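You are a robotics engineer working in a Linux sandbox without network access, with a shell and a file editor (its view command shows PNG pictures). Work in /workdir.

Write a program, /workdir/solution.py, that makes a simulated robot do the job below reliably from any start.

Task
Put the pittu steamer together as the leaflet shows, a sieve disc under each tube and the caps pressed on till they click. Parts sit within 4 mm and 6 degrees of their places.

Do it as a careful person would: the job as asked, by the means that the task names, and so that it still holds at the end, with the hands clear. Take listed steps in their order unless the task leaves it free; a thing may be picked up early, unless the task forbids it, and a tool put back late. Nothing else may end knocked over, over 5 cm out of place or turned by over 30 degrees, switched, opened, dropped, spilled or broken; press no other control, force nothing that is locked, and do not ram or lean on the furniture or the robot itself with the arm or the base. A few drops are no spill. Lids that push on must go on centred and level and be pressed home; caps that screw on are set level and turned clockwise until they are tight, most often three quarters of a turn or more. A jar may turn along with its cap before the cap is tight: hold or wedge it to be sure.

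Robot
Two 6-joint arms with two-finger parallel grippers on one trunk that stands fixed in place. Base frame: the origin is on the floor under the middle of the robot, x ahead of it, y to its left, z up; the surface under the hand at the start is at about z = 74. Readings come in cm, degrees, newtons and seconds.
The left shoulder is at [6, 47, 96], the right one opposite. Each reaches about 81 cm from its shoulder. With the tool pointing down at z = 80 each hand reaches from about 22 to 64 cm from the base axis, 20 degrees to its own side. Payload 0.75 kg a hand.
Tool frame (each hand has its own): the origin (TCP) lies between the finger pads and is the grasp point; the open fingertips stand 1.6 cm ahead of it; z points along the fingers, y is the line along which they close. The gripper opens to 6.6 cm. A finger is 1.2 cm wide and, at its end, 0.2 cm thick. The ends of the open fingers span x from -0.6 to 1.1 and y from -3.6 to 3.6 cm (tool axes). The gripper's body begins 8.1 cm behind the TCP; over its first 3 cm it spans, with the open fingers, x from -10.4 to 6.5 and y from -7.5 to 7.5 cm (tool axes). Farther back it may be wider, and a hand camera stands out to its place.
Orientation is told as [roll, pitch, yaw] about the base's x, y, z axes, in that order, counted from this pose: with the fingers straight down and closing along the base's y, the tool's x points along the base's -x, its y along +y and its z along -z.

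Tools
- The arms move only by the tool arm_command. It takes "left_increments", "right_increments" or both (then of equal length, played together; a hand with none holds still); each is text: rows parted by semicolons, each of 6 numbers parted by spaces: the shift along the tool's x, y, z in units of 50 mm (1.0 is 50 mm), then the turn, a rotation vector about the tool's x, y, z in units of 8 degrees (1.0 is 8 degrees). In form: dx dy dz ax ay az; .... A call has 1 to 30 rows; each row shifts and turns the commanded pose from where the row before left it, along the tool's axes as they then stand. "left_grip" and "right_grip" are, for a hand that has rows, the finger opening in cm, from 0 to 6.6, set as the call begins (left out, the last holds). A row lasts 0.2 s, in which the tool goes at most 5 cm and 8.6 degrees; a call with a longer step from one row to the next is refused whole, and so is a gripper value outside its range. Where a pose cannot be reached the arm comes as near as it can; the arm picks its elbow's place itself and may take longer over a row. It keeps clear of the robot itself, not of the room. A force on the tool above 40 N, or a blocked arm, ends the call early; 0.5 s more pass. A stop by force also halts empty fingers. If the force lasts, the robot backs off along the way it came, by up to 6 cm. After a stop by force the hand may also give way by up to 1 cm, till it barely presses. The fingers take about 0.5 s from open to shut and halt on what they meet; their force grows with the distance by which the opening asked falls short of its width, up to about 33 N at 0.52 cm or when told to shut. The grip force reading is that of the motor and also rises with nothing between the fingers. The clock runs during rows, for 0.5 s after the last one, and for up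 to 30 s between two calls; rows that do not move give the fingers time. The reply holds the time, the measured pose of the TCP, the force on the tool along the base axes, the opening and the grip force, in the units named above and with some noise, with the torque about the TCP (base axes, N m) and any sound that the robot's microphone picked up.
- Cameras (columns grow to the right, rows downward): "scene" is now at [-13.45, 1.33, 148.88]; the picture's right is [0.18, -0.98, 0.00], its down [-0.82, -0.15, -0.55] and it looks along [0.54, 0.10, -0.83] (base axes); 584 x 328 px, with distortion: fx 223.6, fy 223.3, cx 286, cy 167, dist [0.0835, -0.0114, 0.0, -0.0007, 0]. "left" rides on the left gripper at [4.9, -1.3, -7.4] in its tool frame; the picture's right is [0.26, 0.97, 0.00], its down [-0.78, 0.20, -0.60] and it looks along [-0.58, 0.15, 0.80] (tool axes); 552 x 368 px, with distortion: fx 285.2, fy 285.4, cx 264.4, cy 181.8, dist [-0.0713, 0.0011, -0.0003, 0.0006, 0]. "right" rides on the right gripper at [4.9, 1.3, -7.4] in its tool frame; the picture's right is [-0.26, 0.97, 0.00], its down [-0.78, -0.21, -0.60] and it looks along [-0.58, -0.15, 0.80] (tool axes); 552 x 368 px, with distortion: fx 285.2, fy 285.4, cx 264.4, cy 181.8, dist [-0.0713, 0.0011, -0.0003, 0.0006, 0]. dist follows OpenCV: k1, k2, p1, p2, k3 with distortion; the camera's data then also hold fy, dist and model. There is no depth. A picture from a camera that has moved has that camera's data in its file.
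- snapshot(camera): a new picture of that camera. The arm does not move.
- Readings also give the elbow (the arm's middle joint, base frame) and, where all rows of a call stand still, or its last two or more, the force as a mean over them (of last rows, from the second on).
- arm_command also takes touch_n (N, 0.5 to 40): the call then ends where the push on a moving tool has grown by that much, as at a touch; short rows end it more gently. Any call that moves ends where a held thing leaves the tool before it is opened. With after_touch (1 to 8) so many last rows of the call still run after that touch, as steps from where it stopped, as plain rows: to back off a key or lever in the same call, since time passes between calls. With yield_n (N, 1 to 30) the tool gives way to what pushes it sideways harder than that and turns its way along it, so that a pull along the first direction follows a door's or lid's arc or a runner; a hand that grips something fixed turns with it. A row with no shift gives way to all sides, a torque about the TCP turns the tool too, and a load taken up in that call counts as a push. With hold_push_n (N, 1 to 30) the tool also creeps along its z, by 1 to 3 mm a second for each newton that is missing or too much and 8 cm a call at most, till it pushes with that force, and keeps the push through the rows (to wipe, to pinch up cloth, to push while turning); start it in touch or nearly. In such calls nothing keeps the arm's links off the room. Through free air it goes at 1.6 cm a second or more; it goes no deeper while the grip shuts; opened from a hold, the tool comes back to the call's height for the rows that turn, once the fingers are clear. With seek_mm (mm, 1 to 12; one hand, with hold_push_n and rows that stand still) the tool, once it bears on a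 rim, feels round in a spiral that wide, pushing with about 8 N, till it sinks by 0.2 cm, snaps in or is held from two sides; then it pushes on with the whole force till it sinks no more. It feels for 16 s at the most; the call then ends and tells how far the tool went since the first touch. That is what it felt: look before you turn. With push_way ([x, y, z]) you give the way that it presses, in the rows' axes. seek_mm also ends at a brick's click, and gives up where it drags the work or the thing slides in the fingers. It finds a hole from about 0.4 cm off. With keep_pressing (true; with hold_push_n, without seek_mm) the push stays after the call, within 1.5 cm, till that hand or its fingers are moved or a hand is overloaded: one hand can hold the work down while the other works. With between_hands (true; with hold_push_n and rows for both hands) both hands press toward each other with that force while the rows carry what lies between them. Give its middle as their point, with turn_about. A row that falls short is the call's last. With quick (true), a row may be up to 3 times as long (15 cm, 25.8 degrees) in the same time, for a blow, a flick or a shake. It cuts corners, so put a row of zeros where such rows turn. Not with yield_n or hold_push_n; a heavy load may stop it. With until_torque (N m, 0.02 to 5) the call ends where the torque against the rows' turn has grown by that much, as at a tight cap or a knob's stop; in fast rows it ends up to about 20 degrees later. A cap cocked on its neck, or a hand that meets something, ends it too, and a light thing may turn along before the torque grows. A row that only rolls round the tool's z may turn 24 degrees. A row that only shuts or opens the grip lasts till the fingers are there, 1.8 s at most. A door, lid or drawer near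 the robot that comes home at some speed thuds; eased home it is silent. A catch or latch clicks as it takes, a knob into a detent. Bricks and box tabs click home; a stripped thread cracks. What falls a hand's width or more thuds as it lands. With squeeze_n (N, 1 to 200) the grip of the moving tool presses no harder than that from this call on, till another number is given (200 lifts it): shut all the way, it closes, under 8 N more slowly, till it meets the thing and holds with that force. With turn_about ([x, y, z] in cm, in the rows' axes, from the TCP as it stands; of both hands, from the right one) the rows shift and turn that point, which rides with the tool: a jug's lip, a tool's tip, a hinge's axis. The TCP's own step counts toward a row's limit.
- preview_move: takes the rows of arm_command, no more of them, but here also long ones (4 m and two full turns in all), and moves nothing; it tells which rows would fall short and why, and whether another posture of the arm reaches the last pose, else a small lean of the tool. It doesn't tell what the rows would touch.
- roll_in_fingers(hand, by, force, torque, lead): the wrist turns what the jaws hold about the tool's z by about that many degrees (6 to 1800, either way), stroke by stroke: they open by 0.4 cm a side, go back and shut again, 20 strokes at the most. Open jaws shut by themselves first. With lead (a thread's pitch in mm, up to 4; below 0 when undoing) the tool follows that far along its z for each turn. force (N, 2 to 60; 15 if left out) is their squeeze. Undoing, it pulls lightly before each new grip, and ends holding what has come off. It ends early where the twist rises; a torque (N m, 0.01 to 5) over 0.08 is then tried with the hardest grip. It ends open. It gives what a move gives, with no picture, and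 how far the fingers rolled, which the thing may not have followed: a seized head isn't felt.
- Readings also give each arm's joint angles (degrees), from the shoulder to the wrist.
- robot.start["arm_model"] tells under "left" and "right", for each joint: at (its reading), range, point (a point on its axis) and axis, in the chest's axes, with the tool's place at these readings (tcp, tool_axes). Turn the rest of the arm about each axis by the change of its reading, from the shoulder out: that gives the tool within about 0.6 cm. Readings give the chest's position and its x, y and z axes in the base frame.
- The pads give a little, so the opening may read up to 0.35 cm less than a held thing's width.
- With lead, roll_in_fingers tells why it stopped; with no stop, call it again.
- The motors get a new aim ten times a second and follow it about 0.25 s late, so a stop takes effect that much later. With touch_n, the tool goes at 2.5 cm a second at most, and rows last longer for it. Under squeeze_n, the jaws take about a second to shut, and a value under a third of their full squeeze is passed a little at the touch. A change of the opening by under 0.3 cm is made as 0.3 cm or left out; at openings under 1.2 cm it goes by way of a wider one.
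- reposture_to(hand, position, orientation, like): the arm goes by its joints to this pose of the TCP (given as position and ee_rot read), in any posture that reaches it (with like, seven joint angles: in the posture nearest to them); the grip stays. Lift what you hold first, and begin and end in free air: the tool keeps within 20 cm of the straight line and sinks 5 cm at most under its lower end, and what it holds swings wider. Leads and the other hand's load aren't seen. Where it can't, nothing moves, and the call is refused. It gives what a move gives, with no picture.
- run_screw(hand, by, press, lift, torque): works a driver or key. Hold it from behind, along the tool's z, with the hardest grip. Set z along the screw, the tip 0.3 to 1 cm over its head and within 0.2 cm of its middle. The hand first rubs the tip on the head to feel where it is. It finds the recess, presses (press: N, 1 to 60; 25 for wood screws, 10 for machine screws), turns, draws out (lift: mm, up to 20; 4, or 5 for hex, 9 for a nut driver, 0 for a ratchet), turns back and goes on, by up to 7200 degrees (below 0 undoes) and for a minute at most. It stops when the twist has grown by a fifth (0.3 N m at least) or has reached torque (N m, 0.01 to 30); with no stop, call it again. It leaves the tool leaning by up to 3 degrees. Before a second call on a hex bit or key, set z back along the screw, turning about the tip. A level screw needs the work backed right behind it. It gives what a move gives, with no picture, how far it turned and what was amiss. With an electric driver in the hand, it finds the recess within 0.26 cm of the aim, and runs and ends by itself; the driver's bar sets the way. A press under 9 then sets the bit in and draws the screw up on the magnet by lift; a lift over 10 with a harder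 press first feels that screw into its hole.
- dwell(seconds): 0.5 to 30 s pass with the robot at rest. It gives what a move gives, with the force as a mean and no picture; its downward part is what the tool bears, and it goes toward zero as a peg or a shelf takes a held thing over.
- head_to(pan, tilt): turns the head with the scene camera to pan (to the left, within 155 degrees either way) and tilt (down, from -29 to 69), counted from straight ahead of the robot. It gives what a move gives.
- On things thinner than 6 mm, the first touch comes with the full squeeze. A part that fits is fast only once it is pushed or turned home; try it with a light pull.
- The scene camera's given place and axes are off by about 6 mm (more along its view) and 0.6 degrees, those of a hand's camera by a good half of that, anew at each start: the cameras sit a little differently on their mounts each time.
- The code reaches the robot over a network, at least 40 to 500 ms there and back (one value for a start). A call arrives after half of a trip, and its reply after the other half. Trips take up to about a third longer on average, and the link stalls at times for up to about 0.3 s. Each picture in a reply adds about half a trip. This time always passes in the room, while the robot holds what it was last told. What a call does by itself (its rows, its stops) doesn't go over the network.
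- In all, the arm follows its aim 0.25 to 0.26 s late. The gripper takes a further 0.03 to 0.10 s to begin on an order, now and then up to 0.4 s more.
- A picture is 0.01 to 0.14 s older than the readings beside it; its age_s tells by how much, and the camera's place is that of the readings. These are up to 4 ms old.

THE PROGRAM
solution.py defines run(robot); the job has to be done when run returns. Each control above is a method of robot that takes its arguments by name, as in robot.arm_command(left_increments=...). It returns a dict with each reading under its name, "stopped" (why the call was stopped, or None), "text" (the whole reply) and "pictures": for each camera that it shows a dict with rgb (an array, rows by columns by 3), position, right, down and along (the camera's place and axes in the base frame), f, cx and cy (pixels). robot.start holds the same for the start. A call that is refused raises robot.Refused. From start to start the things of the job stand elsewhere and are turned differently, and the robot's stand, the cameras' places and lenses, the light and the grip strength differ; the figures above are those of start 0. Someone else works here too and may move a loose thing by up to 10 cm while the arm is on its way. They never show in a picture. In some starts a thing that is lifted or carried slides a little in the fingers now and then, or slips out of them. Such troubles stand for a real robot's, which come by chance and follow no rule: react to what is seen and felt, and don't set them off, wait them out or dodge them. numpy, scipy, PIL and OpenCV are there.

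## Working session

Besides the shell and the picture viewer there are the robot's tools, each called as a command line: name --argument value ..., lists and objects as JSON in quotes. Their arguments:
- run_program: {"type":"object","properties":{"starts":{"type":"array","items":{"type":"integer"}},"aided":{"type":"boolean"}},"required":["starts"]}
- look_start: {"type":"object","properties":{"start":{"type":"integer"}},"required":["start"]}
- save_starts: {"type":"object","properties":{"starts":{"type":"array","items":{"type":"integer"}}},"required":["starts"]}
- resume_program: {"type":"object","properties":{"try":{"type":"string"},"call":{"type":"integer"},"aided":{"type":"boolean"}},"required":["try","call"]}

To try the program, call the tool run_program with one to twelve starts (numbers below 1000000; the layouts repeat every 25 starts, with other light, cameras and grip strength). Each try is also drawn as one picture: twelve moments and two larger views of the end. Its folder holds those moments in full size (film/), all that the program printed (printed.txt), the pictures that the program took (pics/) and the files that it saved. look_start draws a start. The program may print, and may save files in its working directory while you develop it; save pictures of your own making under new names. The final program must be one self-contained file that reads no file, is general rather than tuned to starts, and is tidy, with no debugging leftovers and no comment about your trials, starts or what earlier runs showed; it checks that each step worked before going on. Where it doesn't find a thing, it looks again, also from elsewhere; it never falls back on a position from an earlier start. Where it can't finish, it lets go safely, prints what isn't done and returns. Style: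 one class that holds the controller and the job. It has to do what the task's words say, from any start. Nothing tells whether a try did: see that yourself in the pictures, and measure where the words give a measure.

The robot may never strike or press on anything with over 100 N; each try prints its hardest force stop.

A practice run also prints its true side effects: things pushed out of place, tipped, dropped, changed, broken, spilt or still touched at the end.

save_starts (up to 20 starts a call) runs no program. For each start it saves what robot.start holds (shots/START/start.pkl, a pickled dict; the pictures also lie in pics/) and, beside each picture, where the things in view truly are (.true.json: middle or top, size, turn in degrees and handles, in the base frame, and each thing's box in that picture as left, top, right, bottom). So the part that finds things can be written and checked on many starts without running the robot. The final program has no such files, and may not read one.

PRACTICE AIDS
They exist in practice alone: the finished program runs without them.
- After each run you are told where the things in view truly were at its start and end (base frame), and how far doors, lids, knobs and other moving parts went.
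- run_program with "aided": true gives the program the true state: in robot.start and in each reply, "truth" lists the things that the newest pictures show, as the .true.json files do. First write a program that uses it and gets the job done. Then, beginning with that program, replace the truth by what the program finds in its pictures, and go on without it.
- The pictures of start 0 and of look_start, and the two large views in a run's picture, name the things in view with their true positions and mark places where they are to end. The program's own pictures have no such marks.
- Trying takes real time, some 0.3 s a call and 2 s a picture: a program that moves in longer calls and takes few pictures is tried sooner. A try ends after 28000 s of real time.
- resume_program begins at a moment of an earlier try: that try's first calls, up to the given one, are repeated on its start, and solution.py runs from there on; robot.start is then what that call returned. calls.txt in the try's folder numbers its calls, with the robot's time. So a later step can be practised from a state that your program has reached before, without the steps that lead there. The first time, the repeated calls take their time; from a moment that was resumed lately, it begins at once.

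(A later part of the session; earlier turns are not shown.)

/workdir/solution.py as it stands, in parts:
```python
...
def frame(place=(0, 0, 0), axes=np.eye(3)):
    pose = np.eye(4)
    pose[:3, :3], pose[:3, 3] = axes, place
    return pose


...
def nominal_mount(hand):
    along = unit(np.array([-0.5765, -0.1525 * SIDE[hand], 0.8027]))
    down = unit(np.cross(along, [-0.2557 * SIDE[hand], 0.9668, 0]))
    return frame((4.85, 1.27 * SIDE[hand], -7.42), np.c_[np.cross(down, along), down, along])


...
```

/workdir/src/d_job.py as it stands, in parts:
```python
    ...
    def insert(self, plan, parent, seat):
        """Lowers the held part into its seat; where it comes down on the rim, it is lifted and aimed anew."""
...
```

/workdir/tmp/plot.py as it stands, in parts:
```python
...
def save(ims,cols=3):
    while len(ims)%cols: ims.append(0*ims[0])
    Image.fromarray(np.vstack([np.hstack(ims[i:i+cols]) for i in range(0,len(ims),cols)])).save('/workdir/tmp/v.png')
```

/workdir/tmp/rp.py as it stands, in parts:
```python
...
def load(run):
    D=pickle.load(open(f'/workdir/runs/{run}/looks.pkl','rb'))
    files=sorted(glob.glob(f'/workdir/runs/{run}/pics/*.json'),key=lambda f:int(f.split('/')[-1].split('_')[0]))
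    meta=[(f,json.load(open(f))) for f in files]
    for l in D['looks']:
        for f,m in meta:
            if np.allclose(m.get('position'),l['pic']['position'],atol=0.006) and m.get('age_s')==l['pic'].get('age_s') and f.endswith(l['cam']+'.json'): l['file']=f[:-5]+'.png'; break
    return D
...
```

run_program --starts '[147,148,149,150,151,152,153,154,155,156,157,158]'

```text
start 147: the program ran to its end; ended at 1016 s after 502 calls; force stops 0; side effects: none; picture: runs/028_start147/film.png
truly, at the start (base frame, cm): steamer pot middle [48.8, 15.4, 78.4], turned 89.0 degrees; steamer lid middle [49.6, 36.2, 77.0], turned -87.0 degrees; valve weight middle [35.7, 23.8, 75.2], turned 51.0 degrees; sieve disc middle [29.8, 3.7, 75.2], turned -86.0 degrees; pittu tube middle [64.7, 16.4, 80.2], turned 127.0 degrees; sieve disc middle [42.2, -1.9, 75.2], turned -85.0 degrees; pittu tube middle [61.0, -5.2, 80.2], turned 129.0 degrees; sieve disc middle [36.0, -20.2, 75.2], turned 179.0 degrees; pittu tube middle [59.2, -22.7, 80.2], turned -31.0 degrees; tube cap middle [40.8, -12.4, 75.7], turned -59.0 degrees; tube cap middle [65.0, 3.4, 75.7], turned 7.0 degrees; tube cap middle [49.9, -19.4, 75.7], turned -18.0 degrees; brass cockerel middle [41.0, -27.9, 77.4], turned -90.0 degrees; ribbed stem middle [39.0, -35.0, 76.1], turned 90.0 degrees; bulbous stem middle [39.0, -42.0, 76.8], turned 90.0 degrees; five-armed crown middle [54.1, -36.5, 75.1], turned -90.0 degrees
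truly, at the end (base frame, cm): steamer pot middle [50.4, 24.9, 78.4], turned 87.0 degrees; steamer lid middle [50.4, 24.9, 85.0], turned -80.0 degrees; valve weight middle [50.5, 24.9, 88.0], turned 47.0 degrees; pittu tube middle [55.5, 25.8, 89.6], turned 130.0 degrees; pittu tube middle [47.1, 28.9, 89.6], turned 151.0 degrees; pittu tube middle [48.6, 20.2, 89.6], turned 34.0 degrees; tube cap middle [48.6, 20.2, 96.4], turned -21.0 degrees; tube cap middle [55.5, 25.8, 96.4], turned 65.0 degrees; tube cap middle [47.1, 28.9, 96.4], turned 32.0 degrees; bulbous stem middle [39.0, -42.0, 76.8], turned 90.0 degrees; ribbed stem middle [39.0, -35.0, 76.1], turned 90.0 degrees; brass cockerel middle [41.0, -27.9, 77.4], turned -90.0 degrees; lamp foot middle [49.0, -56.0, 83.1], turned 90.0 degrees; oil cup middle [39.0, -70.0, 75.1], turned 90.0 degrees; five-armed crown middle [54.1, -36.5, 75.1], turned -90.0 degrees; oil cup middle [49.4, -70.0, 75.1], turned 90.0 degrees
The steamer is put together.

start 148: the program ran to its end; ended at 968 s after 482 calls; force stops 0; side effects: none; picture: runs/028_start148/film.png
truly, at the start (base frame, cm): steamer pot middle [49.0, 14.5, 78.4], turned 90.0 degrees; steamer lid middle [57.0, 36.1, 77.0], turned -73.0 degrees; valve weight middle [28.2, 21.6, 75.2], turned -156.0 degrees; sieve disc middle [52.0, -10.9, 75.2], turned -170.0 degrees; pittu tube middle [64.8, 9.1, 80.2], turned -75.0 degrees; sieve disc middle [59.0, 0.8, 75.2], turned 81.0 degrees; pittu tube middle [56.0, -23.4, 80.2], turned 97.0 degrees; sieve disc middle [50.7, -3.8, 75.2], turned -6.0 degrees; pittu tube middle [30.7, -7.8, 80.2], turned 152.0 degrees; tube cap middle [68.5, -16.2, 75.7], turned 0.0 degrees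; tube cap middle [41.2, -7.4, 75.7], turned -106.0 degrees; tube cap middle [64.8, -6.5, 75.7], turned -87.0 degrees; brass cockerel middle [41.0, -27.9, 77.4], turned -90.0 degrees; ribbed stem middle [39.0, -35.0, 76.1], turned 90.0 degrees; bulbous stem middle [39.0, -42.0, 76.8], turned 90.0 degrees; five-armed crown middle [54.1, -36.5, 75.1], turned -90.0 degrees
truly, at the end (base frame, cm): steamer pot middle [49.0, 14.5, 78.4], turned 90.0 degrees; steamer lid middle [49.1, 14.5, 85.0], turned -82.0 degrees; valve weight middle [49.0, 14.5, 88.0], turned -145.0 degrees; pittu tube middle [54.1, 15.2, 89.6], turned -75.0 degrees; pittu tube middle [45.9, 18.5, 89.6], turned 158.0 degrees; pittu tube middle [47.1, 9.8, 89.6], turned 174.0 degrees; tube cap middle [47.1, 9.8, 96.4], turned 20.0 degrees; tube cap middle [54.1, 15.2, 96.4], turned -81.0 degrees; tube cap middle [45.9, 18.5, 96.4], turned -61.0 degrees; bulbous stem middle [39.0, -42.0, 76.8], turned 90.0 degrees; ribbed stem middle [39.0, -35.0, 76.1], turned 90.0 degrees; brass cockerel middle [41.0, -27.9, 77.4], turned -90.0 degrees; lamp foot middle [49.0, -56.0, 83.1], turned 90.0 degrees; oil cup middle [39.0, -70.0, 75.1], turned 90.0 degrees; five-armed crown middle [54.1, -36.5, 75.1], turned -90.0 degrees; oil cup middle [49.4, -70.0, 75.1], turned 90.0 degrees
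The steamer is put together.

start 149: the program ran to its end; ended at 1016 s after 496 calls; force stops 0; side effects: none; picture: runs/028_start149/film.png
truly, at the start (base frame, cm): steamer pot middle [44.0, 9.5, 78.4], turned 90.0 degrees; steamer lid middle [43.9, 33.8, 77.0], turned -8.0 degrees; valve weight middle [26.9, 8.6, 75.2], turned 103.0 degrees; sieve disc middle [53.1, -16.4, 75.2], turned 34.0 degrees; pittu tube middle [57.8, 11.4, 80.2], turned 83.0 degrees; sieve disc middle [30.9, -11.5, 75.2], turned 115.0 degrees; pittu tube middle [64.6, -10.7, 80.2], turned -40.0 degrees; sieve disc middle [52.8, -27.3, 75.2], turned -65.0 degrees; pittu tube middle [62.5, -23.1, 80.2], turned 127.0 degrees; tube cap middle [52.8, -7.7, 75.7], turned -75.0 degrees; tube cap middle [29.8, -22.3, 75.7], turned 96.0 degrees; tube cap middle [43.6, -20.9, 75.7], turned 58.0 degrees; brass cockerel middle [36.0, -32.9, 77.4], turned -90.0 degrees; ribbed stem middle [34.0, -40.0, 76.1], turned 90.0 degrees
truly, at the end (base frame, cm): steamer pot middle [44.0, 9.5, 78.4], turned 90.0 degrees; steamer lid middle [44.1, 9.4, 85.0], turned -62.0 degrees; valve weight middle [44.0, 9.4, 88.0], turned 119.0 degrees; pittu tube middle [43.8, 4.4, 89.6], turned 69.0 degrees; pittu tube middle [39.7, 12.1, 89.6], turned -9.0 degrees; pittu tube middle [48.5, 11.8, 89.6], turned -177.0 degrees; tube cap middle [39.7, 12.1, 96.4], turned -38.0 degrees; tube cap middle [43.8, 4.4, 96.4], turned 125.0 degrees; tube cap middle [48.5, 11.8, 96.4], turned 103.0 degrees; bulbous stem middle [34.0, -47.0, 76.8], turned 90.0 degrees; ribbed stem middle [34.0, -40.0, 76.1], turned 90.0 degrees; brass cockerel middle [36.0, -32.9, 77.4], turned -90.0 degrees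; lamp foot middle [44.0, -61.0, 83.1], turned 90.0 degrees; five-armed crown middle [49.1, -41.5, 75.1], turned -90.0 degrees; oil cup middle [34.0, -75.0, 75.1], turned 90.0 degrees
The steamer is put together.

start 150: the program ran to its end; ended at 931 s after 476 calls; force stops 0; side effects: none; picture: runs/028_start150/film.png
truly, at the start (base frame, cm): steamer pot middle [42.7, 12.3, 78.4], turned 88.0 degrees; steamer lid middle [54.1, 33.3, 77.0], turned 175.0 degrees; valve weight middle [39.6, 30.1, 75.2], turned 85.0 degrees; sieve disc middle [28.7, -4.8, 75.2], turned 174.0 degrees; pittu tube middle [60.1, 12.6, 80.2], turned -156.0 degrees; sieve disc middle [58.0, -25.6, 75.2], turned -60.0 degrees; pittu tube middle [57.6, -3.3, 80.2], turned 174.0 degrees; sieve disc middle [29.3, -26.9, 75.2], turned -120.0 degrees; pittu tube middle [56.0, -15.5, 80.2], turned 51.0 degrees; tube cap middle [46.5, -4.8, 75.7], turned 79.0 degrees; tube cap middle [38.2, -7.0, 75.7], turned 86.0 degrees; tube cap middle [39.9, -16.0, 75.7], turned 33.0 degrees; brass cockerel middle [36.0, -32.9, 77.4], turned -90.0 degrees; ribbed stem middle [34.0, -40.0, 76.1], turned 90.0 degrees
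truly, at the end (base frame, cm): steamer pot middle [42.7, 12.3, 78.4], turned 88.0 degrees; steamer lid middle [42.7, 12.2, 85.0], turned 148.0 degrees; valve weight middle [42.7, 12.2, 88.0], turned 53.0 degrees; pittu tube middle [40.3, 16.7, 89.6], turned -120.0 degrees; pittu tube middle [39.9, 7.9, 89.6], turned -150.0 degrees; pittu tube middle [47.8, 11.9, 89.6], turned 106.0 degrees; tube cap middle [40.3, 16.7, 96.4], turned 113.0 degrees; tube cap middle [47.8, 11.9, 96.4], turned 106.0 degrees; tube cap middle [39.9, 7.9, 96.4], turned 67.0 degrees; bulbous stem middle [34.0, -47.0, 76.8], turned 90.0 degrees; ribbed stem middle [34.0, -40.0, 76.1], turned 90.0 degrees; brass cockerel middle [36.0, -32.9, 77.4], turned -90.0 degrees; lamp foot middle [44.0, -61.0, 83.1], turned 90.0 degrees; five-armed crown middle [49.1, -41.5, 75.1], turned -90.0 degrees; oil cup middle [34.0, -75.0, 75.1], turned 90.0 degrees
The steamer is put together.

start 151: the program ran to its end; ended at 944 s after 457 calls; force stops 0; side effects: none; picture: runs/028_start151/film.png
truly, at the start (base frame, cm): steamer pot middle [49.0, 14.5, 78.4], turned 90.0 degrees; steamer lid middle [59.5, 35.8, 77.0], turned 103.0 degrees; valve weight middle [34.6, 23.3, 75.2], turned 106.0 degrees; sieve disc middle [28.6, 12.3, 75.2], turned 98.0 degrees; pittu tube middle [64.7, 0.9, 80.2], turned -162.0 degrees; sieve disc middle [58.7, -7.1, 75.2], turned 113.0 degrees; pittu tube middle [58.2, -21.4, 80.2], turned -4.0 degrees; sieve disc middle [48.5, -2.3, 75.2], turned -38.0 degrees; pittu tube middle [67.2, -15.9, 80.2], turned -63.0 degrees; tube cap middle [64.0, 10.1, 75.7], turned -28.0 degrees; tube cap middle [38.3, -2.2, 75.7], turned 57.0 degrees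; tube cap middle [37.8, -19.4, 75.7], turned -93.0 degrees; brass cockerel middle [41.0, -27.9, 77.4], turned -90.0 degrees; ribbed stem middle [39.0, -35.0, 76.1], turned 90.0 degrees; bulbous stem middle [39.0, -42.0, 76.8], turned 90.0 degrees; five-armed crown middle [54.1, -36.5, 75.1], turned -90.0 degrees
truly, at the end (base frame, cm): steamer pot middle [50.8, 26.2, 78.4], turned 86.0 degrees; steamer lid middle [50.8, 26.3, 85.0], turned 63.0 degrees; valve weight middle [50.8, 26.3, 88.0], turned 121.0 degrees; pittu tube middle [46.2, 28.5, 89.6], turned -134.0 degrees; pittu tube middle [55.0, 29.1, 89.6], turned 77.0 degrees; pittu tube middle [51.0, 21.2, 89.6], turned -7.0 degrees; tube cap middle [55.0, 29.1, 96.4], turned 0.0 degrees; tube cap middle [51.0, 21.2, 96.4], turned 84.0 degrees; tube cap middle [46.2, 28.5, 96.4], turned -51.0 degrees; bulbous stem middle [39.0, -42.0, 76.8], turned 90.0 degrees; ribbed stem middle [39.0, -35.0, 76.1], turned 90.0 degrees; brass cockerel middle [41.0, -27.9, 77.4], turned -90.0 degrees; lamp foot middle [49.0, -56.0, 83.1], turned 90.0 degrees; oil cup middle [39.0, -70.0, 75.1], turned 90.0 degrees; five-armed crown middle [54.1, -36.5, 75.1], turned -90.0 degrees; oil cup middle [49.4, -70.0, 75.1], turned 90.0 degrees
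The steamer is put together.

start 152: the program ran to its end; ended at 992 s after 489 calls; force stops 0; side effects: none; picture: runs/028_start152/film.png
truly, at the start (base frame, cm): steamer pot middle [44.2, 10.2, 78.4], turned 88.0 degrees; steamer lid middle [51.9, 34.6, 77.0], turned 59.0 degrees; valve weight middle [27.1, 5.7, 75.2], turned 176.0 degrees; sieve disc middle [39.6, -5.5, 75.2], turned 81.0 degrees; pittu tube middle [60.2, -3.7, 80.2], turned 39.0 degrees; sieve disc middle [34.9, -14.5, 75.2], turned -125.0 degrees; pittu tube middle [61.1, -16.8, 80.2], turned 59.0 degrees; sieve disc middle [30.9, -21.7, 75.2], turned 90.0 degrees; pittu tube middle [71.9, -24.9, 80.2], turned 54.0 degrees; tube cap middle [50.4, -11.1, 75.7], turned -87.0 degrees; tube cap middle [24.4, -6.2, 75.7], turned -80.0 degrees; tube cap middle [43.7, -21.6, 75.7], turned 171.0 degrees; brass cockerel middle [36.0, -32.9, 77.4], turned -90.0 degrees; ribbed stem middle [34.0, -40.0, 76.1], turned 90.0 degrees; five-armed crown middle [49.1, -41.5, 75.1], turned -90.0 degrees; bulbous stem middle [34.0, -47.0, 76.8], turned 90.0 degrees
truly, at the end (base frame, cm): steamer pot middle [44.2, 10.2, 78.4], turned 88.0 degrees; steamer lid middle [44.3, 10.2, 85.0], turned 32.0 degrees; valve weight middle [44.2, 10.3, 88.0], turned -165.0 degrees; pittu tube middle [41.9, 5.8, 89.6], turned 77.0 degrees; pittu tube middle [49.3, 10.4, 89.6], turned 104.0 degrees; pittu tube middle [41.5, 14.6, 89.6], turned 125.0 degrees; tube cap middle [41.9, 5.8, 96.4], turned -57.0 degrees; tube cap middle [49.3, 10.4, 96.4], turned 41.0 degrees; tube cap middle [41.5, 14.6, 96.4], turned -139.0 degrees; bulbous stem middle [34.0, -47.0, 76.8], turned 90.0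 degrees; ribbed stem middle [34.0, -40.0, 76.1], turned 90.0 degrees; brass cockerel middle [36.0, -32.9, 77.4], turned -90.0 degrees; lamp foot middle [44.0, -61.0, 83.1], turned 90.0 degrees; five-armed crown middle [49.1, -41.5, 75.1], turned -90.0 degrees; oil cup middle [34.0, -75.0, 75.1], turned 90.0 degrees; oil cup middle [44.4, -75.0, 75.1], turned 90.0 degrees
The steamer is put together.

start 153: the program ran to its end; ended at 849 s after 475 calls; force stops 0; side effects: none; picture: runs/028_start153/film.png
truly, at the start (base frame, cm): steamer pot middle [46.1, 14.4, 78.4], turned 89.0 degrees; steamer lid middle [53.9, 36.6, 77.0], turned -94.0 degrees; valve weight middle [33.9, 33.4, 75.2], turned 50.0 degrees; sieve disc middle [27.7, 17.8, 75.2], turned -125.0 degrees; pittu tube middle [63.1, 18.7, 80.2], turned -92.0 degrees; sieve disc middle [53.0, -19.5, 75.2], turned 87.0 degrees; pittu tube middle [58.7, -11.5, 80.2], turned 108.0 degrees; sieve disc middle [30.9, -8.0, 75.2], turned -124.0 degrees; pittu tube middle [67.5, -23.5, 80.2], turned -13.0 degrees; tube cap middle [46.6, -3.3, 75.7], turned -43.0 degrees; tube cap middle [61.0, 5.6, 75.7], turned 19.0 degrees; tube cap middle [27.2, -20.1, 75.7], turned -28.0 degrees; brass cockerel middle [36.0, -27.9, 77.4], turned -90.0 degrees; ribbed stem middle [34.0, -35.0, 76.1], turned 90.0 degrees; leaflet middle [78.7, 24.5, 87.3], turned -86.0 degrees; bulbous stem middle [34.0, -42.0, 76.8], turned 90.0 degrees
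truly, at the end (base frame, cm): steamer pot middle [44.8, 18.4, 78.4], turned 88.0 degrees; steamer lid middle [44.8, 18.6, 85.0], turned -77.0 degrees; valve weight middle [44.9, 18.6, 88.0], turned 40.0 degrees; pittu tube middle [49.7, 19.7, 89.6], turned -92.0 degrees; pittu tube middle [43.3, 13.6, 89.6], turned 163.0 degrees; pittu tube middle [41.3, 22.3, 89.6], turned 66.0 degrees; tube cap middle [43.3, 13.6, 96.4], turned -33.0 degrees; tube cap middle [49.7, 19.7, 96.4], turned 39.0 degrees; tube cap middle [41.3, 22.3, 96.4], turned 13.0 degrees; bulbous stem middle [34.0, -42.0, 76.8], turned 90.0 degrees; ribbed stem middle [34.0, -35.0, 76.1], turned 90.0 degrees; lamp foot middle [44.0, -56.0, 83.1], turned 90.0 degrees; brass cockerel middle [36.0, -27.9, 77.4], turned -90.0 degrees; five-armed crown middle [49.1, -36.5, 75.1], turned -90.0 degrees; oil cup middle [34.0, -70.0, 75.1], turned 90.0 degrees; oil cup middle [44.4, -70.0, 75.1], turned 90.0 degrees
The steamer is put together.

start 154: the program ran to its end; ended at 1001 s after 484 calls; force stops 0; side effects: none; picture: runs/028_start154/film.png
truly, at the start (base frame, cm): steamer pot middle [49.8, 4.9, 78.4], turned 92.0 degrees; steamer lid middle [58.2, 31.3, 77.0], turned 156.0 degrees; valve weight middle [33.3, 2.4, 75.2], turned -87.0 degrees; sieve disc middle [34.0, -5.9, 75.2], turned 71.0 degrees; pittu tube middle [65.8, -6.3, 80.2], turned 48.0 degrees; sieve disc middle [69.0, -20.1, 75.2], turned -65.0 degrees; pittu tube middle [56.1, -23.1, 80.2], turned 95.0 degrees; sieve disc middle [39.7, -29.3, 75.2], turned -32.0 degrees; pittu tube middle [72.5, -30.6, 80.2], turned -74.0 degrees; tube cap middle [32.9, -18.1, 75.7], turned -13.0 degrees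; tube cap middle [51.6, -15.4, 75.7], turned 95.0 degrees; tube cap middle [51.3, -33.0, 75.7], turned -160.0 degrees; brass cockerel middle [41.0, -37.9, 77.4], turned -90.0 degrees; ribbed stem middle [39.0, -45.0, 76.1], turned 90.0 degrees
truly, at the end (base frame, cm): steamer pot middle [49.8, 4.9, 78.4], turned 92.0 degrees; steamer lid middle [49.7, 5.0, 85.0], turned 159.0 degrees; valve weight middle [49.7, 5.0, 88.0], turned -88.0 degrees; pittu tube middle [46.5, 9.0, 89.6], turned 61.0 degrees; pittu tube middle [54.7, 5.8, 89.6], turned 145.0 degrees; pittu tube middle [47.9, 0.3, 89.6], turned -39.0 degrees; tube cap middle [54.7, 5.8, 96.4], turned 15.0 degrees; tube cap middle [47.9, 0.3, 96.4], turned 122.0 degrees; tube cap middle [46.5, 9.0, 96.4], turned -91.0 degrees; bulbous stem middle [39.0, -52.0, 76.8], turned 90.0 degrees; ribbed stem middle [39.0, -45.0, 76.1], turned 90.0 degrees; brass cockerel middle [41.0, -37.9, 77.4], turned -90.0 degrees; five-armed crown middle [54.1, -46.5, 75.1], turned -90.0 degrees; lamp foot middle [49.0, -66.0, 83.1], turned 90.0 degrees
The steamer is put together.

start 155: the program ran to its end; ended at 806 s after 414 calls; force stops 0; side effects: none; picture: runs/028_start155/film.png
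truly, at the start (base frame, cm): steamer pot middle [43.7, 27.0, 78.4], turned 91.0 degrees; steamer lid middle [47.8, 48.4, 77.0], turned -170.0 degrees; valve weight middle [28.5, 37.1, 75.2], turned 54.0 degrees; sieve disc middle [58.4, 25.0, 75.2], turned -66.0 degrees; pittu tube middle [28.6, 11.8, 80.2], turned -63.0 degrees; sieve disc middle [36.1, -6.6, 75.2], turned 161.0 degrees; pittu tube middle [43.4, 10.4, 80.2], turned -53.0 degrees; sieve disc middle [54.4, 2.0, 75.2], turned 162.0 degrees; pittu tube middle [62.7, -15.5, 80.2], turned 116.0 degrees; tube cap middle [56.0, -5.9, 75.7], turned -93.0 degrees; tube cap middle [45.1, 0.7, 75.7], turned 94.0 degrees; tube cap middle [48.4, -9.8, 75.7], turned 88.0 degrees; brass cockerel middle [36.0, -17.9, 77.4], turned -90.0 degrees; ribbed stem middle [34.0, -25.0, 76.1], turned 90.0 degrees; bulbous stem middle [34.0, -32.0, 76.8], turned 90.0 degrees; five-armed crown middle [49.1, -26.5, 75.1], turned -90.0 degrees
truly, at the end (base frame, cm): steamer pot middle [40.8, 24.2, 78.4], turned 93.0 degrees; steamer lid middle [40.9, 24.1, 85.0], turned 177.0 degrees; valve weight middle [40.9, 24.0, 88.0], turned 29.0 degrees; pittu tube middle [45.4, 26.4, 89.6], turned -33.0 degrees; pittu tube middle [40.7, 19.0, 89.6], turned -48.0 degrees; pittu tube middle [36.6, 26.8, 89.6], turned 172.0 degrees; tube cap middle [36.6, 26.8, 96.4], turned -63.0 degrees; tube cap middle [40.7, 19.0, 96.4], turned 105.0 degrees; tube cap middle [45.4, 26.4, 96.4], turned 128.0 degrees; lamp foot middle [44.0, -46.0, 83.1], turned 90.0 degrees; bulbous stem middle [34.0, -32.0, 76.8], turned 90.0 degrees; oil cup middle [34.0, -60.0, 75.1], turned 90.0 degrees; oil cup middle [44.4, -60.0, 75.1], turned 90.0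 degrees; ribbed stem middle [34.0, -25.0, 76.1], turned 90.0 degrees; oil cup middle [39.2, -67.6, 75.1], turned 90.0 degrees; oil cup middle [54.8, -60.0, 75.1], turned 90.0 degrees
The steamer is put together.

start 156: the program ran to its end; ended at 942 s after 449 calls; force stops 0; side effects: none; picture: runs/028_start156/film.png
truly, at the start (base frame, cm): steamer pot middle [44.0, 9.5, 78.4], turned 90.0 degrees; steamer lid middle [47.4, 36.2, 77.0], turned 160.0 degrees; valve weight middle [31.6, 21.5, 75.2], turned -98.0 degrees; sieve disc middle [37.7, -4.7, 75.2], turned 110.0 degrees; pittu tube middle [60.6, 6.4, 80.2], turned 162.0 degrees; sieve disc middle [30.2, 13.4, 75.2], turned -91.0 degrees; pittu tube middle [47.7, -27.2, 80.2], turned -111.0 degrees; sieve disc middle [32.1, -23.8, 75.2], turned 72.0 degrees; pittu tube middle [25.6, -4.0, 80.2], turned 32.0 degrees; tube cap middle [42.0, -14.4, 75.7], turned -45.0 degrees; tube cap middle [61.1, -8.6, 75.7], turned -42.0 degrees; tube cap middle [52.0, -12.9, 75.7], turned -177.0 degrees; brass cockerel middle [36.0, -32.9, 77.4], turned -90.0 degrees; ribbed stem middle [34.0, -40.0, 76.1], turned 90.0 degrees; bulbous stem middle [34.0, -47.0, 76.8], turned 90.0 degrees; five-armed crown middle [49.1, -41.5, 75.1], turned -90.0 degrees
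truly, at the end (base frame, cm): steamer pot middle [44.0, 9.5, 78.4], turned 90.0 degrees; steamer lid middle [44.0, 9.5, 85.0], turned 151.0 degrees; valve weight middle [43.9, 9.5, 88.0], turned -68.0 degrees; pittu tube middle [49.1, 9.5, 89.6], turned 153.0 degrees; pittu tube middle [41.4, 13.9, 89.6], turned -50.0 degrees; pittu tube middle [41.5, 5.0, 89.6], turned 51.0 degrees; tube cap middle [49.1, 9.5, 96.4], turned -11.0 degrees; tube cap middle [41.4, 13.9, 96.4], turned 2.0 degrees; tube cap middle [41.5, 5.0, 96.4], turned -142.0 degrees; bulbous stem middle [34.0, -47.0, 76.8], turned 90.0 degrees; ribbed stem middle [34.0, -40.0, 76.1], turned 90.0 degrees; brass cockerel middle [36.0, -32.9, 77.4], turned -90.0 degrees; lamp foot middle [44.0, -61.0, 83.1], turned 90.0 degrees; five-armed crown middle [49.1, -41.5, 75.1], turned -90.0 degrees; oil cup middle [34.0, -75.0, 75.1], turned 90.0 degrees; oil cup middle [44.4, -75.0, 75.1], turned 90.0 degrees
The steamer is put together.

start 157: the program ran to its end; ended at 915 s after 475 calls; force stops 0; side effects: none; picture: runs/028_start157/film.png
truly, at the start (base frame, cm): steamer pot middle [42.4, 9.1, 78.4], turned 87.0 degrees; steamer lid middle [50.1, 30.7, 77.0], turned -7.0 degrees; valve weight middle [59.4, 17.4, 75.2], turned 60.0 degrees; sieve disc middle [27.3, 0.7, 75.2], turned 59.0 degrees; pittu tube middle [59.9, 3.6, 80.2], turned -69.0 degrees; sieve disc middle [33.7, -15.8, 75.2], turned -168.0 degrees; pittu tube middle [60.1, -14.0, 80.2], turned 1.0 degrees; sieve disc middle [41.8, -21.2, 75.2], turned -180.0 degrees; pittu tube middle [72.8, -21.7, 80.2], turned 46.0 degrees; tube cap middle [35.4, -7.3, 75.7], turned 99.0 degrees; tube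 cap middle [48.6, -10.3, 75.7], turned 109.0 degrees; tube cap middle [51.3, -26.5, 75.7], turned 163.0 degrees; brass cockerel middle [36.0, -32.9, 77.4], turned -90.0 degrees; ribbed stem middle [34.0, -40.0, 76.1], turned 90.0 degrees; five-armed crown middle [49.1, -41.5, 75.1], turned -90.0 degrees; bulbous stem middle [34.0, -47.0, 76.8], turned 90.0 degrees
truly, at the end (base frame, cm): steamer pot middle [42.4, 9.2, 78.4], turned 87.0 degrees; steamer lid middle [42.3, 9.1, 85.0], turned -64.0 degrees; valve weight middle [42.4, 9.1, 88.0], turned 43.0 degrees; pittu tube middle [46.9, 11.4, 89.6], turned -72.0 degrees; pittu tube middle [42.0, 4.1, 89.6], turned 49.0 degrees; pittu tube middle [38.1, 12.0, 89.6], turned 92.0 degrees; tube cap middle [42.0, 4.1, 96.4], turned 96.0 degrees; tube cap middle [38.1, 12.0, 96.4], turned 144.0 degrees; tube cap middle [46.9, 11.4, 96.4], turned -138.0 degrees; bulbous stem middle [34.0, -47.0, 76.8], turned 90.0 degrees; ribbed stem middle [34.0, -40.0, 76.1], turned 90.0 degrees; brass cockerel middle [36.0, -32.9, 77.4], turned -90.0 degrees; lamp foot middle [44.0, -61.0, 83.1], turned 90.0 degrees; five-armed crown middle [49.1, -41.5, 75.1], turned -90.0 degrees; oil cup middle [34.0, -75.0, 75.1], turned 90.0 degrees; oil cup middle [44.4, -75.0, 75.1], turned 90.0 degrees
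The steamer is put together.

start 158: the program ran to its end; ended at 953 s after 486 calls; force stops 0; side effects: none; picture: runs/028_start158/film.png
truly, at the start (base frame, cm): steamer pot middle [44.0, 9.5, 78.4], turned 90.0 degrees; steamer lid middle [44.9, 30.6, 77.0], turned 84.0 degrees; valve weight middle [27.4, 7.2, 75.2], turned 179.0 degrees; sieve disc middle [26.7, -0.9, 75.2], turned 79.0 degrees; pittu tube middle [61.5, -1.6, 80.2], turned -123.0 degrees; sieve disc middle [39.0, -10.2, 75.2], turned 139.0 degrees; pittu tube middle [61.0, 15.7, 80.2], turned 109.0 degrees; sieve disc middle [32.2, -26.5, 75.2], turned -2.0 degrees; pittu tube middle [64.8, -14.8, 80.2], turned 174.0 degrees; tube cap middle [53.9, -19.3, 75.7], turned 175.0 degrees; tube cap middle [50.4, -8.7, 75.7], turned 128.0 degrees; tube cap middle [29.2, -13.4, 75.7], turned 77.0 degrees; brass cockerel middle [36.0, -32.9, 77.4], turned -90.0 degrees; ribbed stem middle [34.0, -40.0, 76.1], turned 90.0 degrees
truly, at the end (base frame, cm): steamer pot middle [44.0, 9.5, 78.4], turned 90.0 degrees; steamer lid middle [44.0, 9.5, 85.0], turned 63.0 degrees; valve weight middle [44.0, 9.4, 88.0], turned -179.0 degrees; pittu tube middle [39.5, 11.8, 89.6], turned -101.0 degrees; pittu tube middle [44.2, 4.4, 89.6], turned 91.0 degrees; pittu tube middle [48.2, 12.3, 89.6], turned -137.0 degrees; tube cap middle [39.5, 11.8, 96.4], turned -139.0 degrees; tube cap middle [48.2, 12.3, 96.4], turned -179.0 degrees; tube cap middle [44.2, 4.4, 96.4], turned 98.0 degrees; bulbous stem middle [34.0, -47.0, 76.8], turned 90.0 degrees; ribbed stem middle [34.0, -40.0, 76.1], turned 90.0 degrees; brass cockerel middle [36.0, -32.9, 77.4], turned -90.0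 degrees; lamp foot middle [44.0, -61.0, 83.1], turned 90.0 degrees; five-armed crown middle [49.1, -41.5, 75.1], turned -90.0 degrees; oil cup middle [34.0, -75.0, 75.1], turned 90.0 degrees
The steamer is put together.
```

```bash
cd /workdir && cmp solution.py final_v2.py && cmp solution.py runs/028_start158/solution.py && echo same && cat runs/028_start147/pics/$(ls runs/028_start147/pics | grep json | sed -n 30p); echo; ls runs/028_start147/pics | sed -n 1,16p; cat runs/028_start147/printed.txt
cat > tmp/ev.py <<'E'
import json,glob,sys,numpy as np,importlib.util as u
sp=u.spec_from_file_location('s','/workdir/final_v2.py'); S=u.module_from_spec(sp); sp.loader.exec_module(S)
def seq(d):
    o=[]
    for f in sorted(glob.glob(d+'/pics/*.json')):
        h=f[:-5].split('_')[-1]
        if h not in S.HANDS: continue
        j=json.load(open(f)); j=j.get('camera',j) if isinstance(j.get('camera'),dict) else j
        C=S.frame(j['position'],np.c_[j['right'],j['down'],j['along']]); T=C@np.linalg.inv(S.nominal_mount(h))
        o.append((f[:-5],h,T[:3,3],np.degrees(np.arccos(-T[2,2]))))
    return o
if __name__=='__main__':
    for d in sys.argv[1:]:
        print(d[-3:],' '.join('%s%.0f'%(h[0],p[2]) for f,h,p,t in seq(d)[17:]))
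E
python3 tmp/ev.py runs/028_start147 runs/028_start149
```

```text
same
{"position": [44.24, 26.47, 97.89], "right": [0.1743, 0.9795, -0.101], "down": [0.6546, -0.0387, 0.755], "along": [0.7356, -0.1977, -0.6479], "f": 285.2, "cx": 264.4, "cy": 181.8, "fy": 285.4, "dist": [-0.0713, 0.0011, -0.0003, 0.0006, 0], "model": "radial", "age_s": 0.03}
000_left.json
000_left.png
000_right.json
000_right.png
000_scene.json
000_scene.png
002_left.json
002_left.png
005_left.json
005_left.png
007_right.json
007_right.png
010_right.json
010_right.png
012_scene.json
012_scene.png
The steamer is put together.
147 l85 l80 l81 l93 l88 l92 l82 l78 l79 l94 l92 l94 l83 l78 l78 l90 l88 l90 l82 l78 l80 l90 l89 l91 r83 r78 r79 r78 r81 l83 l78 l79 l90 l88 l90 l91 l87 l88 l88 l90 l82 l79 l81 l79 l81 l91 l87 l87 l98 l97 l97 l99 r92 r87 r88 r87 r90 l92 l87 l88 l99 l97 l100 r91 r87 r87 r88 r90 l92 l87 l87 l99 l97 l99 l84 l79 l80 l103 l100 l103 r84 r79 r80 r80 r82 l84 l80 l81 l103 l101 l103 r84 r80 r81 r80 r83 l84 l80 l81 l103 l101 l103 l106 l106 l106 l107
149 l85 l80 l81 l93 l88 l92 l82 l78 l79 l96 l91 l94 r83 r78 r79 r91 r88 r90 l82 l78 l78 l90 l89 l90 r83 r78 r78 r78 r81 l82 l78 l78 l90 l88 l90 l91 l87 l87 l87 l91 l91 l87 l88 l99 l97 l99 r91 r87 r88 r88 r90 l91 l86 l87 l98 l97 l97 l98 r91 r87 r88 r88 r90 l91 l87 l87 l99 l97 l99 r84 r79 r80 r80 r82 l83 l79 l80 l102 l100 l102 r84 r79 r80 r80 r82 l82 l80 l79 l102 l100 l103 r84 r79 r81 r81 r83 l84 l79 l80 l103 l100 l103 l106 l106 l106 l106
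```

```bash
cd /workdir && cat > tmp/ev2.py <<'E'
import sys,glob; sys.path.insert(0,'tmp')
from ev import *
import cv2
ev=[]
for d in sorted(glob.glob('runs/02[78]_start*')):
    s=seq(d); calls=[l.split() for l in open(d+'/calls.txt')]
    ref={}
    for h in S.HANDS:
        P=np.array([cv2.imread(f+'.png',0) for f,hh,_,_ in s[:17] if hh==h]).astype(float)
        m=(P.std(0)<14)&(np.median(P,0)<70); ref[h]=(m,np.median(P,0))
    txt=[]; prev=False
    for i,(f,h,p,t) in enumerate(s):
        if i<17: continue
        m,r=ref[h]; op=(abs(cv2.imread(f+'.png',0)-r)[m]>30).mean()<0.05
        tube_release=96<s[i-1][2][2]<p[2]-1 and np.linalg.norm(p-s[i-1][2])<4
        st=op and t<3.5 and p[2]>96.5 and not tube_release and i<len(s)-4
        if st and not prev: txt.append('[%d: %s]'%(i,' '.join('%s%.0f'%(a[1][0],a[2][2]) for a in s[i-4:i+2]))); ev.append((d[-3:],[a[0] for a in s[i-2:i+1]]))
        prev=st
    print(d[-3:],len(s),*txt)
import pickle; pickle.dump(ev,open('tmp/ev.pkl','wb'))
E
python3 tmp/ev2.py
```

```text
135 117
136 92
137 118
138 97
139 107
140 127
141 117
142 112 [73: r90 l92 l86 l87 l102 l91]
143 121
144 117
145 100 [25: l89 l92 l82 l78 l98 l83]
146 129
147 123
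148 122
149 123
150 120 [25: l88 l91 l82 l78 l98 l83]
151 117
152 122
153 121
154 122
155 104
156 114
157 122
158 122/workdir/tmp/ev.py:10: RuntimeWarning: invalid value encountered in arccos
  o.append((f[:-5],h,T[:3,3],np.degrees(np.arccos(-T[2,2]))))
```

```bash
cd /workdir && cp tmp/ev.pkl tmp/ev_final.pkl && sed 's/02\[78\]_start/026_start/' tmp/ev2.py > tmp/ev3.py && python3 tmp/ev3.py 2>/dev/null; for s in 113 122 126 129 130 131; do echo == $s; grep -A6 "left the tool" runs/026_start$s/log.txt | grep -v "  true" | cut -c1-130 | head -6; done; python3 tmp/ev.py runs/027_start142 runs/027_start145 runs/028_start150 2>/dev/null
```

```text
113 103 [76: r99 r97 r100 r83 r102 r83] [92: r103 r84 r80 r81 r104 r84]
122 126 [38: l91 l83 l78 l79 r98 l83]
123 124 [18: r104 r104 r108 l85 l99 l84]
124 125
125 122
126 120 [98: l101 l104 l84 l80 r104 l84]
127 124 [35: r79 r78 r81 l83 l98 l83]
128 121
129 124 [82: r90 l92 l87 l88 r103 l91] [113: r80 r82 l84 l80 r105 l82]
130 105 [19: r104 r108 l85 l80 l98 l85]
131 123 [82: l97 l100 r84 r79 r103 r84] [101: r80 r82 l82 l80 r105 l83]
134 125 [31: l91 l94 l83 l78 l98 r83]
== 113
346   REPLY arm_command stopped in row 5 (right hand): the held thing left the tool; the commanded pose is now the measured one st
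346 MISHAP the right arm was stopped: stopped in row 5 (right hand): the held thing left the tool; the commanded pose is now the m
347 TROUBLE the right arm was stopped: stopped in row 5 (right hand): the held thing left the tool; the commanded pose is now the 
347 travel right [4.3, 8.6] short 0 top 104.11 9
350 fit lid 0.82/0.1 tube 1.00/0.2
350 try cap [ 48.47 -20.72  74.  ] [0. 0. 1.] 1.0
== 122
121   REPLY arm_command stopped in row 3 (left hand): the held thing left the tool; the commanded pose is now the measured one sto
121 MISHAP the left arm was stopped: stopped in row 3 (left hand): the held thing left the tool; the commanded pose is now the mea
122 TROUBLE the left arm was stopped: stopped in row 3 (left hand): the held thing left the tool; the commanded pose is now the me
122 travel left [6.2, 19.5] short 0 top 108.0 29
124 travel right [14.6, 14.0] short 0 top 108.31 24
127 fit pot 1.00/0.1 lid 0.82/0.6 valve 1.00/1.0 tube 0.70/1.0 tube 0.93/0.4 cap 0.95/0.9 cap 1.00/1.0 cap 1.00/1.0
== 126
368   REPLY arm_command stopped in row 3 (left hand): the held thing left the tool; the commanded pose is now the measured one sto
368 MISHAP the left arm was stopped: stopped in row 3 (left hand): the held thing left the tool; the commanded pose is now the mea
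369 TROUBLE the left arm was stopped: stopped in row 3 (left hand): the held thing left the tool; the commanded pose is now the me
369 travel left [6.0, 15.7] short 0 top 108.0 29
371 travel right [14.8, 18.0] short 0 top 107.66 23
374 fit pot 0.60/0.4 lid 0.62/0.4 tube 0.62/0.8 tube 0.75/1.0 cap 0.91/0.3 cap 1.00/0.3
== 129
308   REPLY arm_command stopped in row 4 (left hand): the held thing left the tool; the commanded pose is now the measured one sto
308 MISHAP the left arm was stopped: stopped in row 4 (left hand): the held thing left the tool; the commanded pose is now the mea
309 TROUBLE the left arm was stopped: stopped in row 4 (left hand): the held thing left the tool; the commanded pose is now the me
309 travel left [6.0, 19.5] short 0 top 108.0 28
311 travel right [19.5, 11.1] short 0 top 107.67 24
314 fit lid 0.79/0.5 valve 0.93/0.8 disc 0.84/0.4 tube 0.90/0.7 tube 0.62/0.9 cap 1.00/1.0
== 130
 47   REPLY arm_command stopped in row 4 (left hand): the held thing left the tool; the commanded pose is now the measured one sto
 48 TROUBLE the lid has slipped
 48 travel left [8.3, 13.2] short 0 top 98.0 7
 51 fit pot 0.65/0.2
 51 try lid [47.72 48.47 74.  ] [0. 0. 1.] 0.87
 51 plan lid cost=0.5 left tilt=0 final=True [47.9 48.4 74. ] sw0 sl0 r0 [44. 27. 82.] sw0 sl0 r0 cpu 13
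== 131
390   REPLY arm_command stopped in row 4 (left hand): the held thing left the tool; the commanded pose is now the measured one sto
390 MISHAP the left arm was stopped: stopped in row 4 (left hand): the held thing left the tool; the commanded pose is now the mea
391 TROUBLE the left arm was stopped: stopped in row 4 (left hand): the held thing left the tool; the commanded pose is now the me
391 travel left [3.2, 19.5] short 0 top 108.0 33
394 travel right [16.3, 15.8] short 0 top 107.97 20
397 fit pot 1.00/0.1 lid 0.54/0.4 tube 0.67/1.0 tube 0.91/1.0 cap 0.70/0.9
142 l85 l80 l81 l94 l88 l91 l82 l78 l79 l96 l91 l94 l83 l78 l79 l90 l88 l90 l82 l78 l79 l90 l89 l91 l82 l78 l79 l90 l89 l92 l91 l87 l87 l99 l97 l99 r92 r88 r87 r88 r90 l92 l87 l87 l99 l97 l97 l99 r92 r88 r88 r89 r90 l92 l86 l87 l102 l91 l87 l87 l99 l97 l100 l84 l80 l80 l103 l101 l103 r84 r79 r80 r80 r82 l84 l79 l80 l103 l100 l103 r83 r80 r81 r80 r81 l84 l80 l80 l103 l100 l103 l106 l106 l106 l106
145 l85 l80 l81 l93 l89 l92 l82 l78 l98 l83 l78 l79 l96 l91 l94 l83 l78 l79 l90 l89 l90 l83 l78 l79 l91 l88 l90 l83 l78 l79 l91 l88 l90 l91 l87 l87 l99 l97 l99 r92 r87 r87 r87 r89 l92 l88 l87 l100 l97 l100 r91 r87 r87 r87 r89 l92 l87 l88 l100 l98 l100 l84 l80 l80 l102 l101 l103 l84 l79 l80 l103 l101 l103 l84 l80 l80 l103 l101 l103 l106 l106 l106 l106
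150 l85 l80 l81 l94 l88 l91 l82 l78 l98 l83 l78 l79 l96 l91 l93 l83 l78 l79 l90 l88 l90 r83 r78 r78 r90 r87 r89 r82 r78 r79 r78 r81 l83 l78 l79 l90 l88 l90 r91 r87 r88 r88 r90 l91 l87 l88 l99 l97 l100 r91 r87 r88 r88 r90 l92 l87 l88 l99 l97 l100 l91 l87 l88 l88 l90 l91 l87 l88 l99 l97 l100 l84 l80 l81 l102 l101 l103 r84 r80 r80 r80 r82 l84 l80 l80 l104 l101 l103 r84 r80 r81 r80 r82 l83 l79 l81 l102 l101 l103 l106 l106 l106 l106
```

```bash
cd /workdir && cat > tmp/ev4.py <<'E'
import sys,glob; sys.path.insert(0,'tmp')
from ev import *
import cv2
rows=[]
for d,i in(('runs/027_start142',73),('runs/027_start145',25),('runs/028_start150',25)):
    s=seq(d); r=[]
    for f,h,p,t in s[i-3:i+2]:
        im=cv2.resize(cv2.imread(f+'.png'),(384,256)); cv2.putText(im,d[-3:]+' '+f.split('/')[-1],(4,16),0,0.55,(0,255,255),2); r.append(im)
    rows.append(np.hstack(r))
    n=[int(a[0].split('/')[-1][:3]) for a in s[i-2:i+1]]
    print(d,n,[' '.join(l.split()[1::2]) for l in open(d+'/calls.txt')][n[0]-4:n[-1]-1])
cv2.imwrite('tmp/v.png',np.vstack(rows))
E
python3 tmp/ev4.py 2>/dev/null
```

```text
runs/027_start142 [312, 318, 325] ['601.6 arm_command', '603.8 arm_command', '604.0 snapshot', '605.9 arm_command', '606.0 snapshot', '608.6 arm_command', '609.9 arm_command', '611.3 arm_command', '611.5 snapshot', '615.7 arm_command', '618.7 arm_command', '618.9 snapshot', '621.1 arm_command', '623.3 arm_command', '624.6 arm_command', '626.7 arm_command']
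runs/027_start145 [83, 85, 94] ['162.8 arm_command', '164.2 arm_command', '165.6 arm_command', '165.9 snapshot', '168.8 arm_command', '173.8 arm_command', '174.1 snapshot', '176.3 arm_command', '177.9 arm_command', '179.3 arm_command', '181.5 arm_command', '181.7 snapshot', '184.6 arm_command', '186.8 arm_command']
runs/028_start150 [83, 85, 90] ['152.6 snapshot', '154.9 arm_command', '159.0 arm_command', '159.1 snapshot', '161.1 arm_command', '162.6 arm_command', '163.8 arm_command', '165.9 arm_command', '166.1 snapshot', '168.7 arm_command']
```

View /workdir/tmp/v.png

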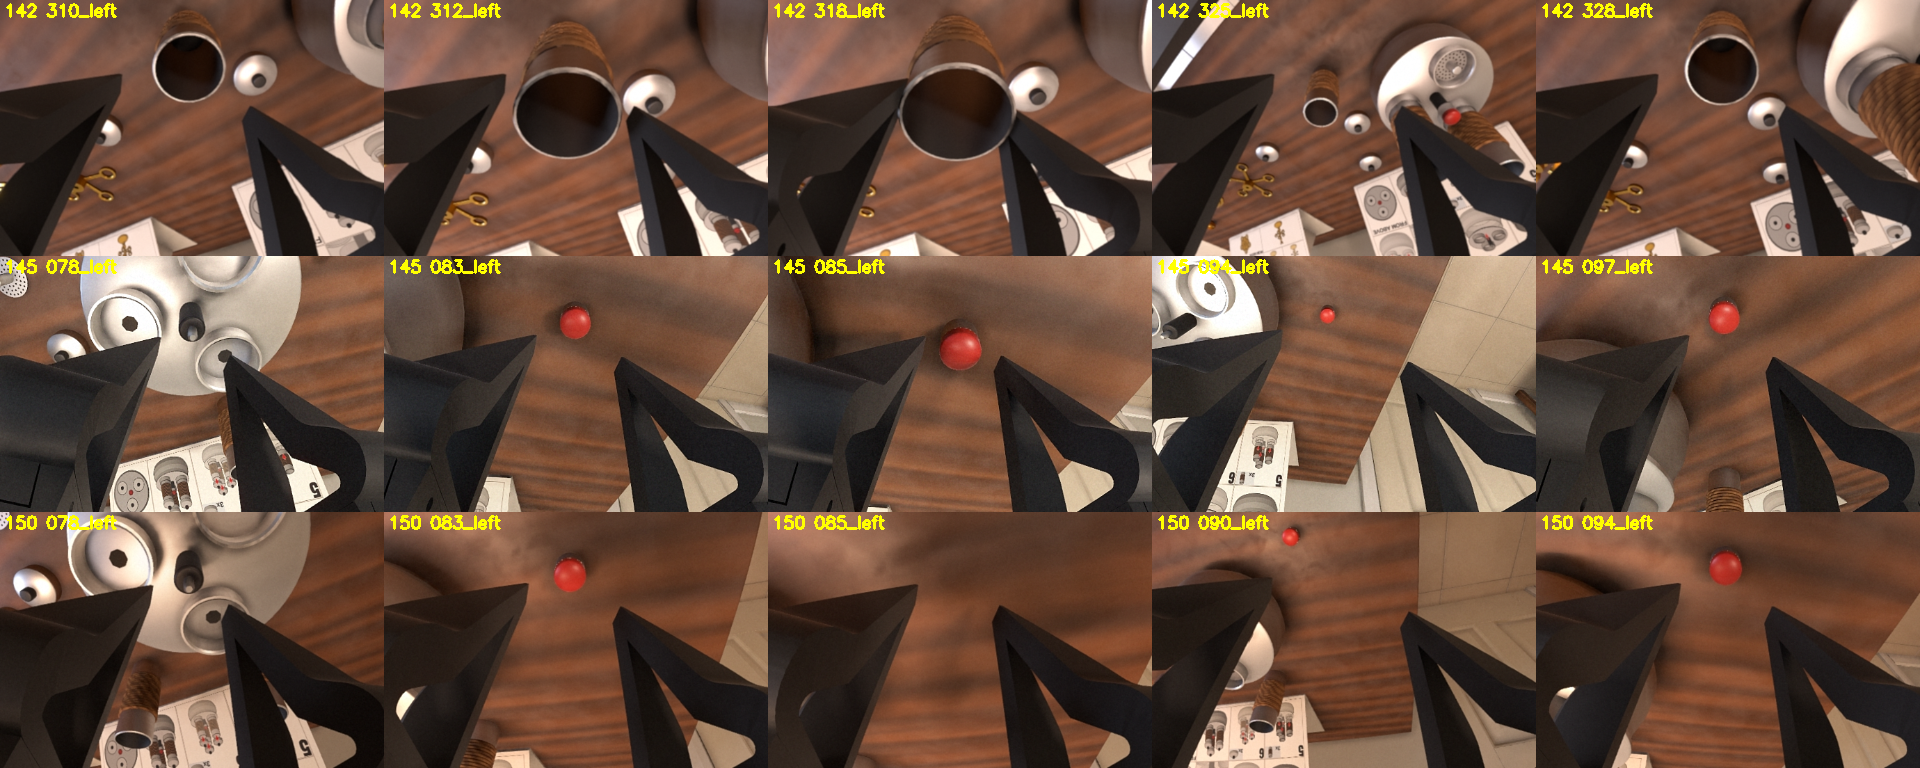

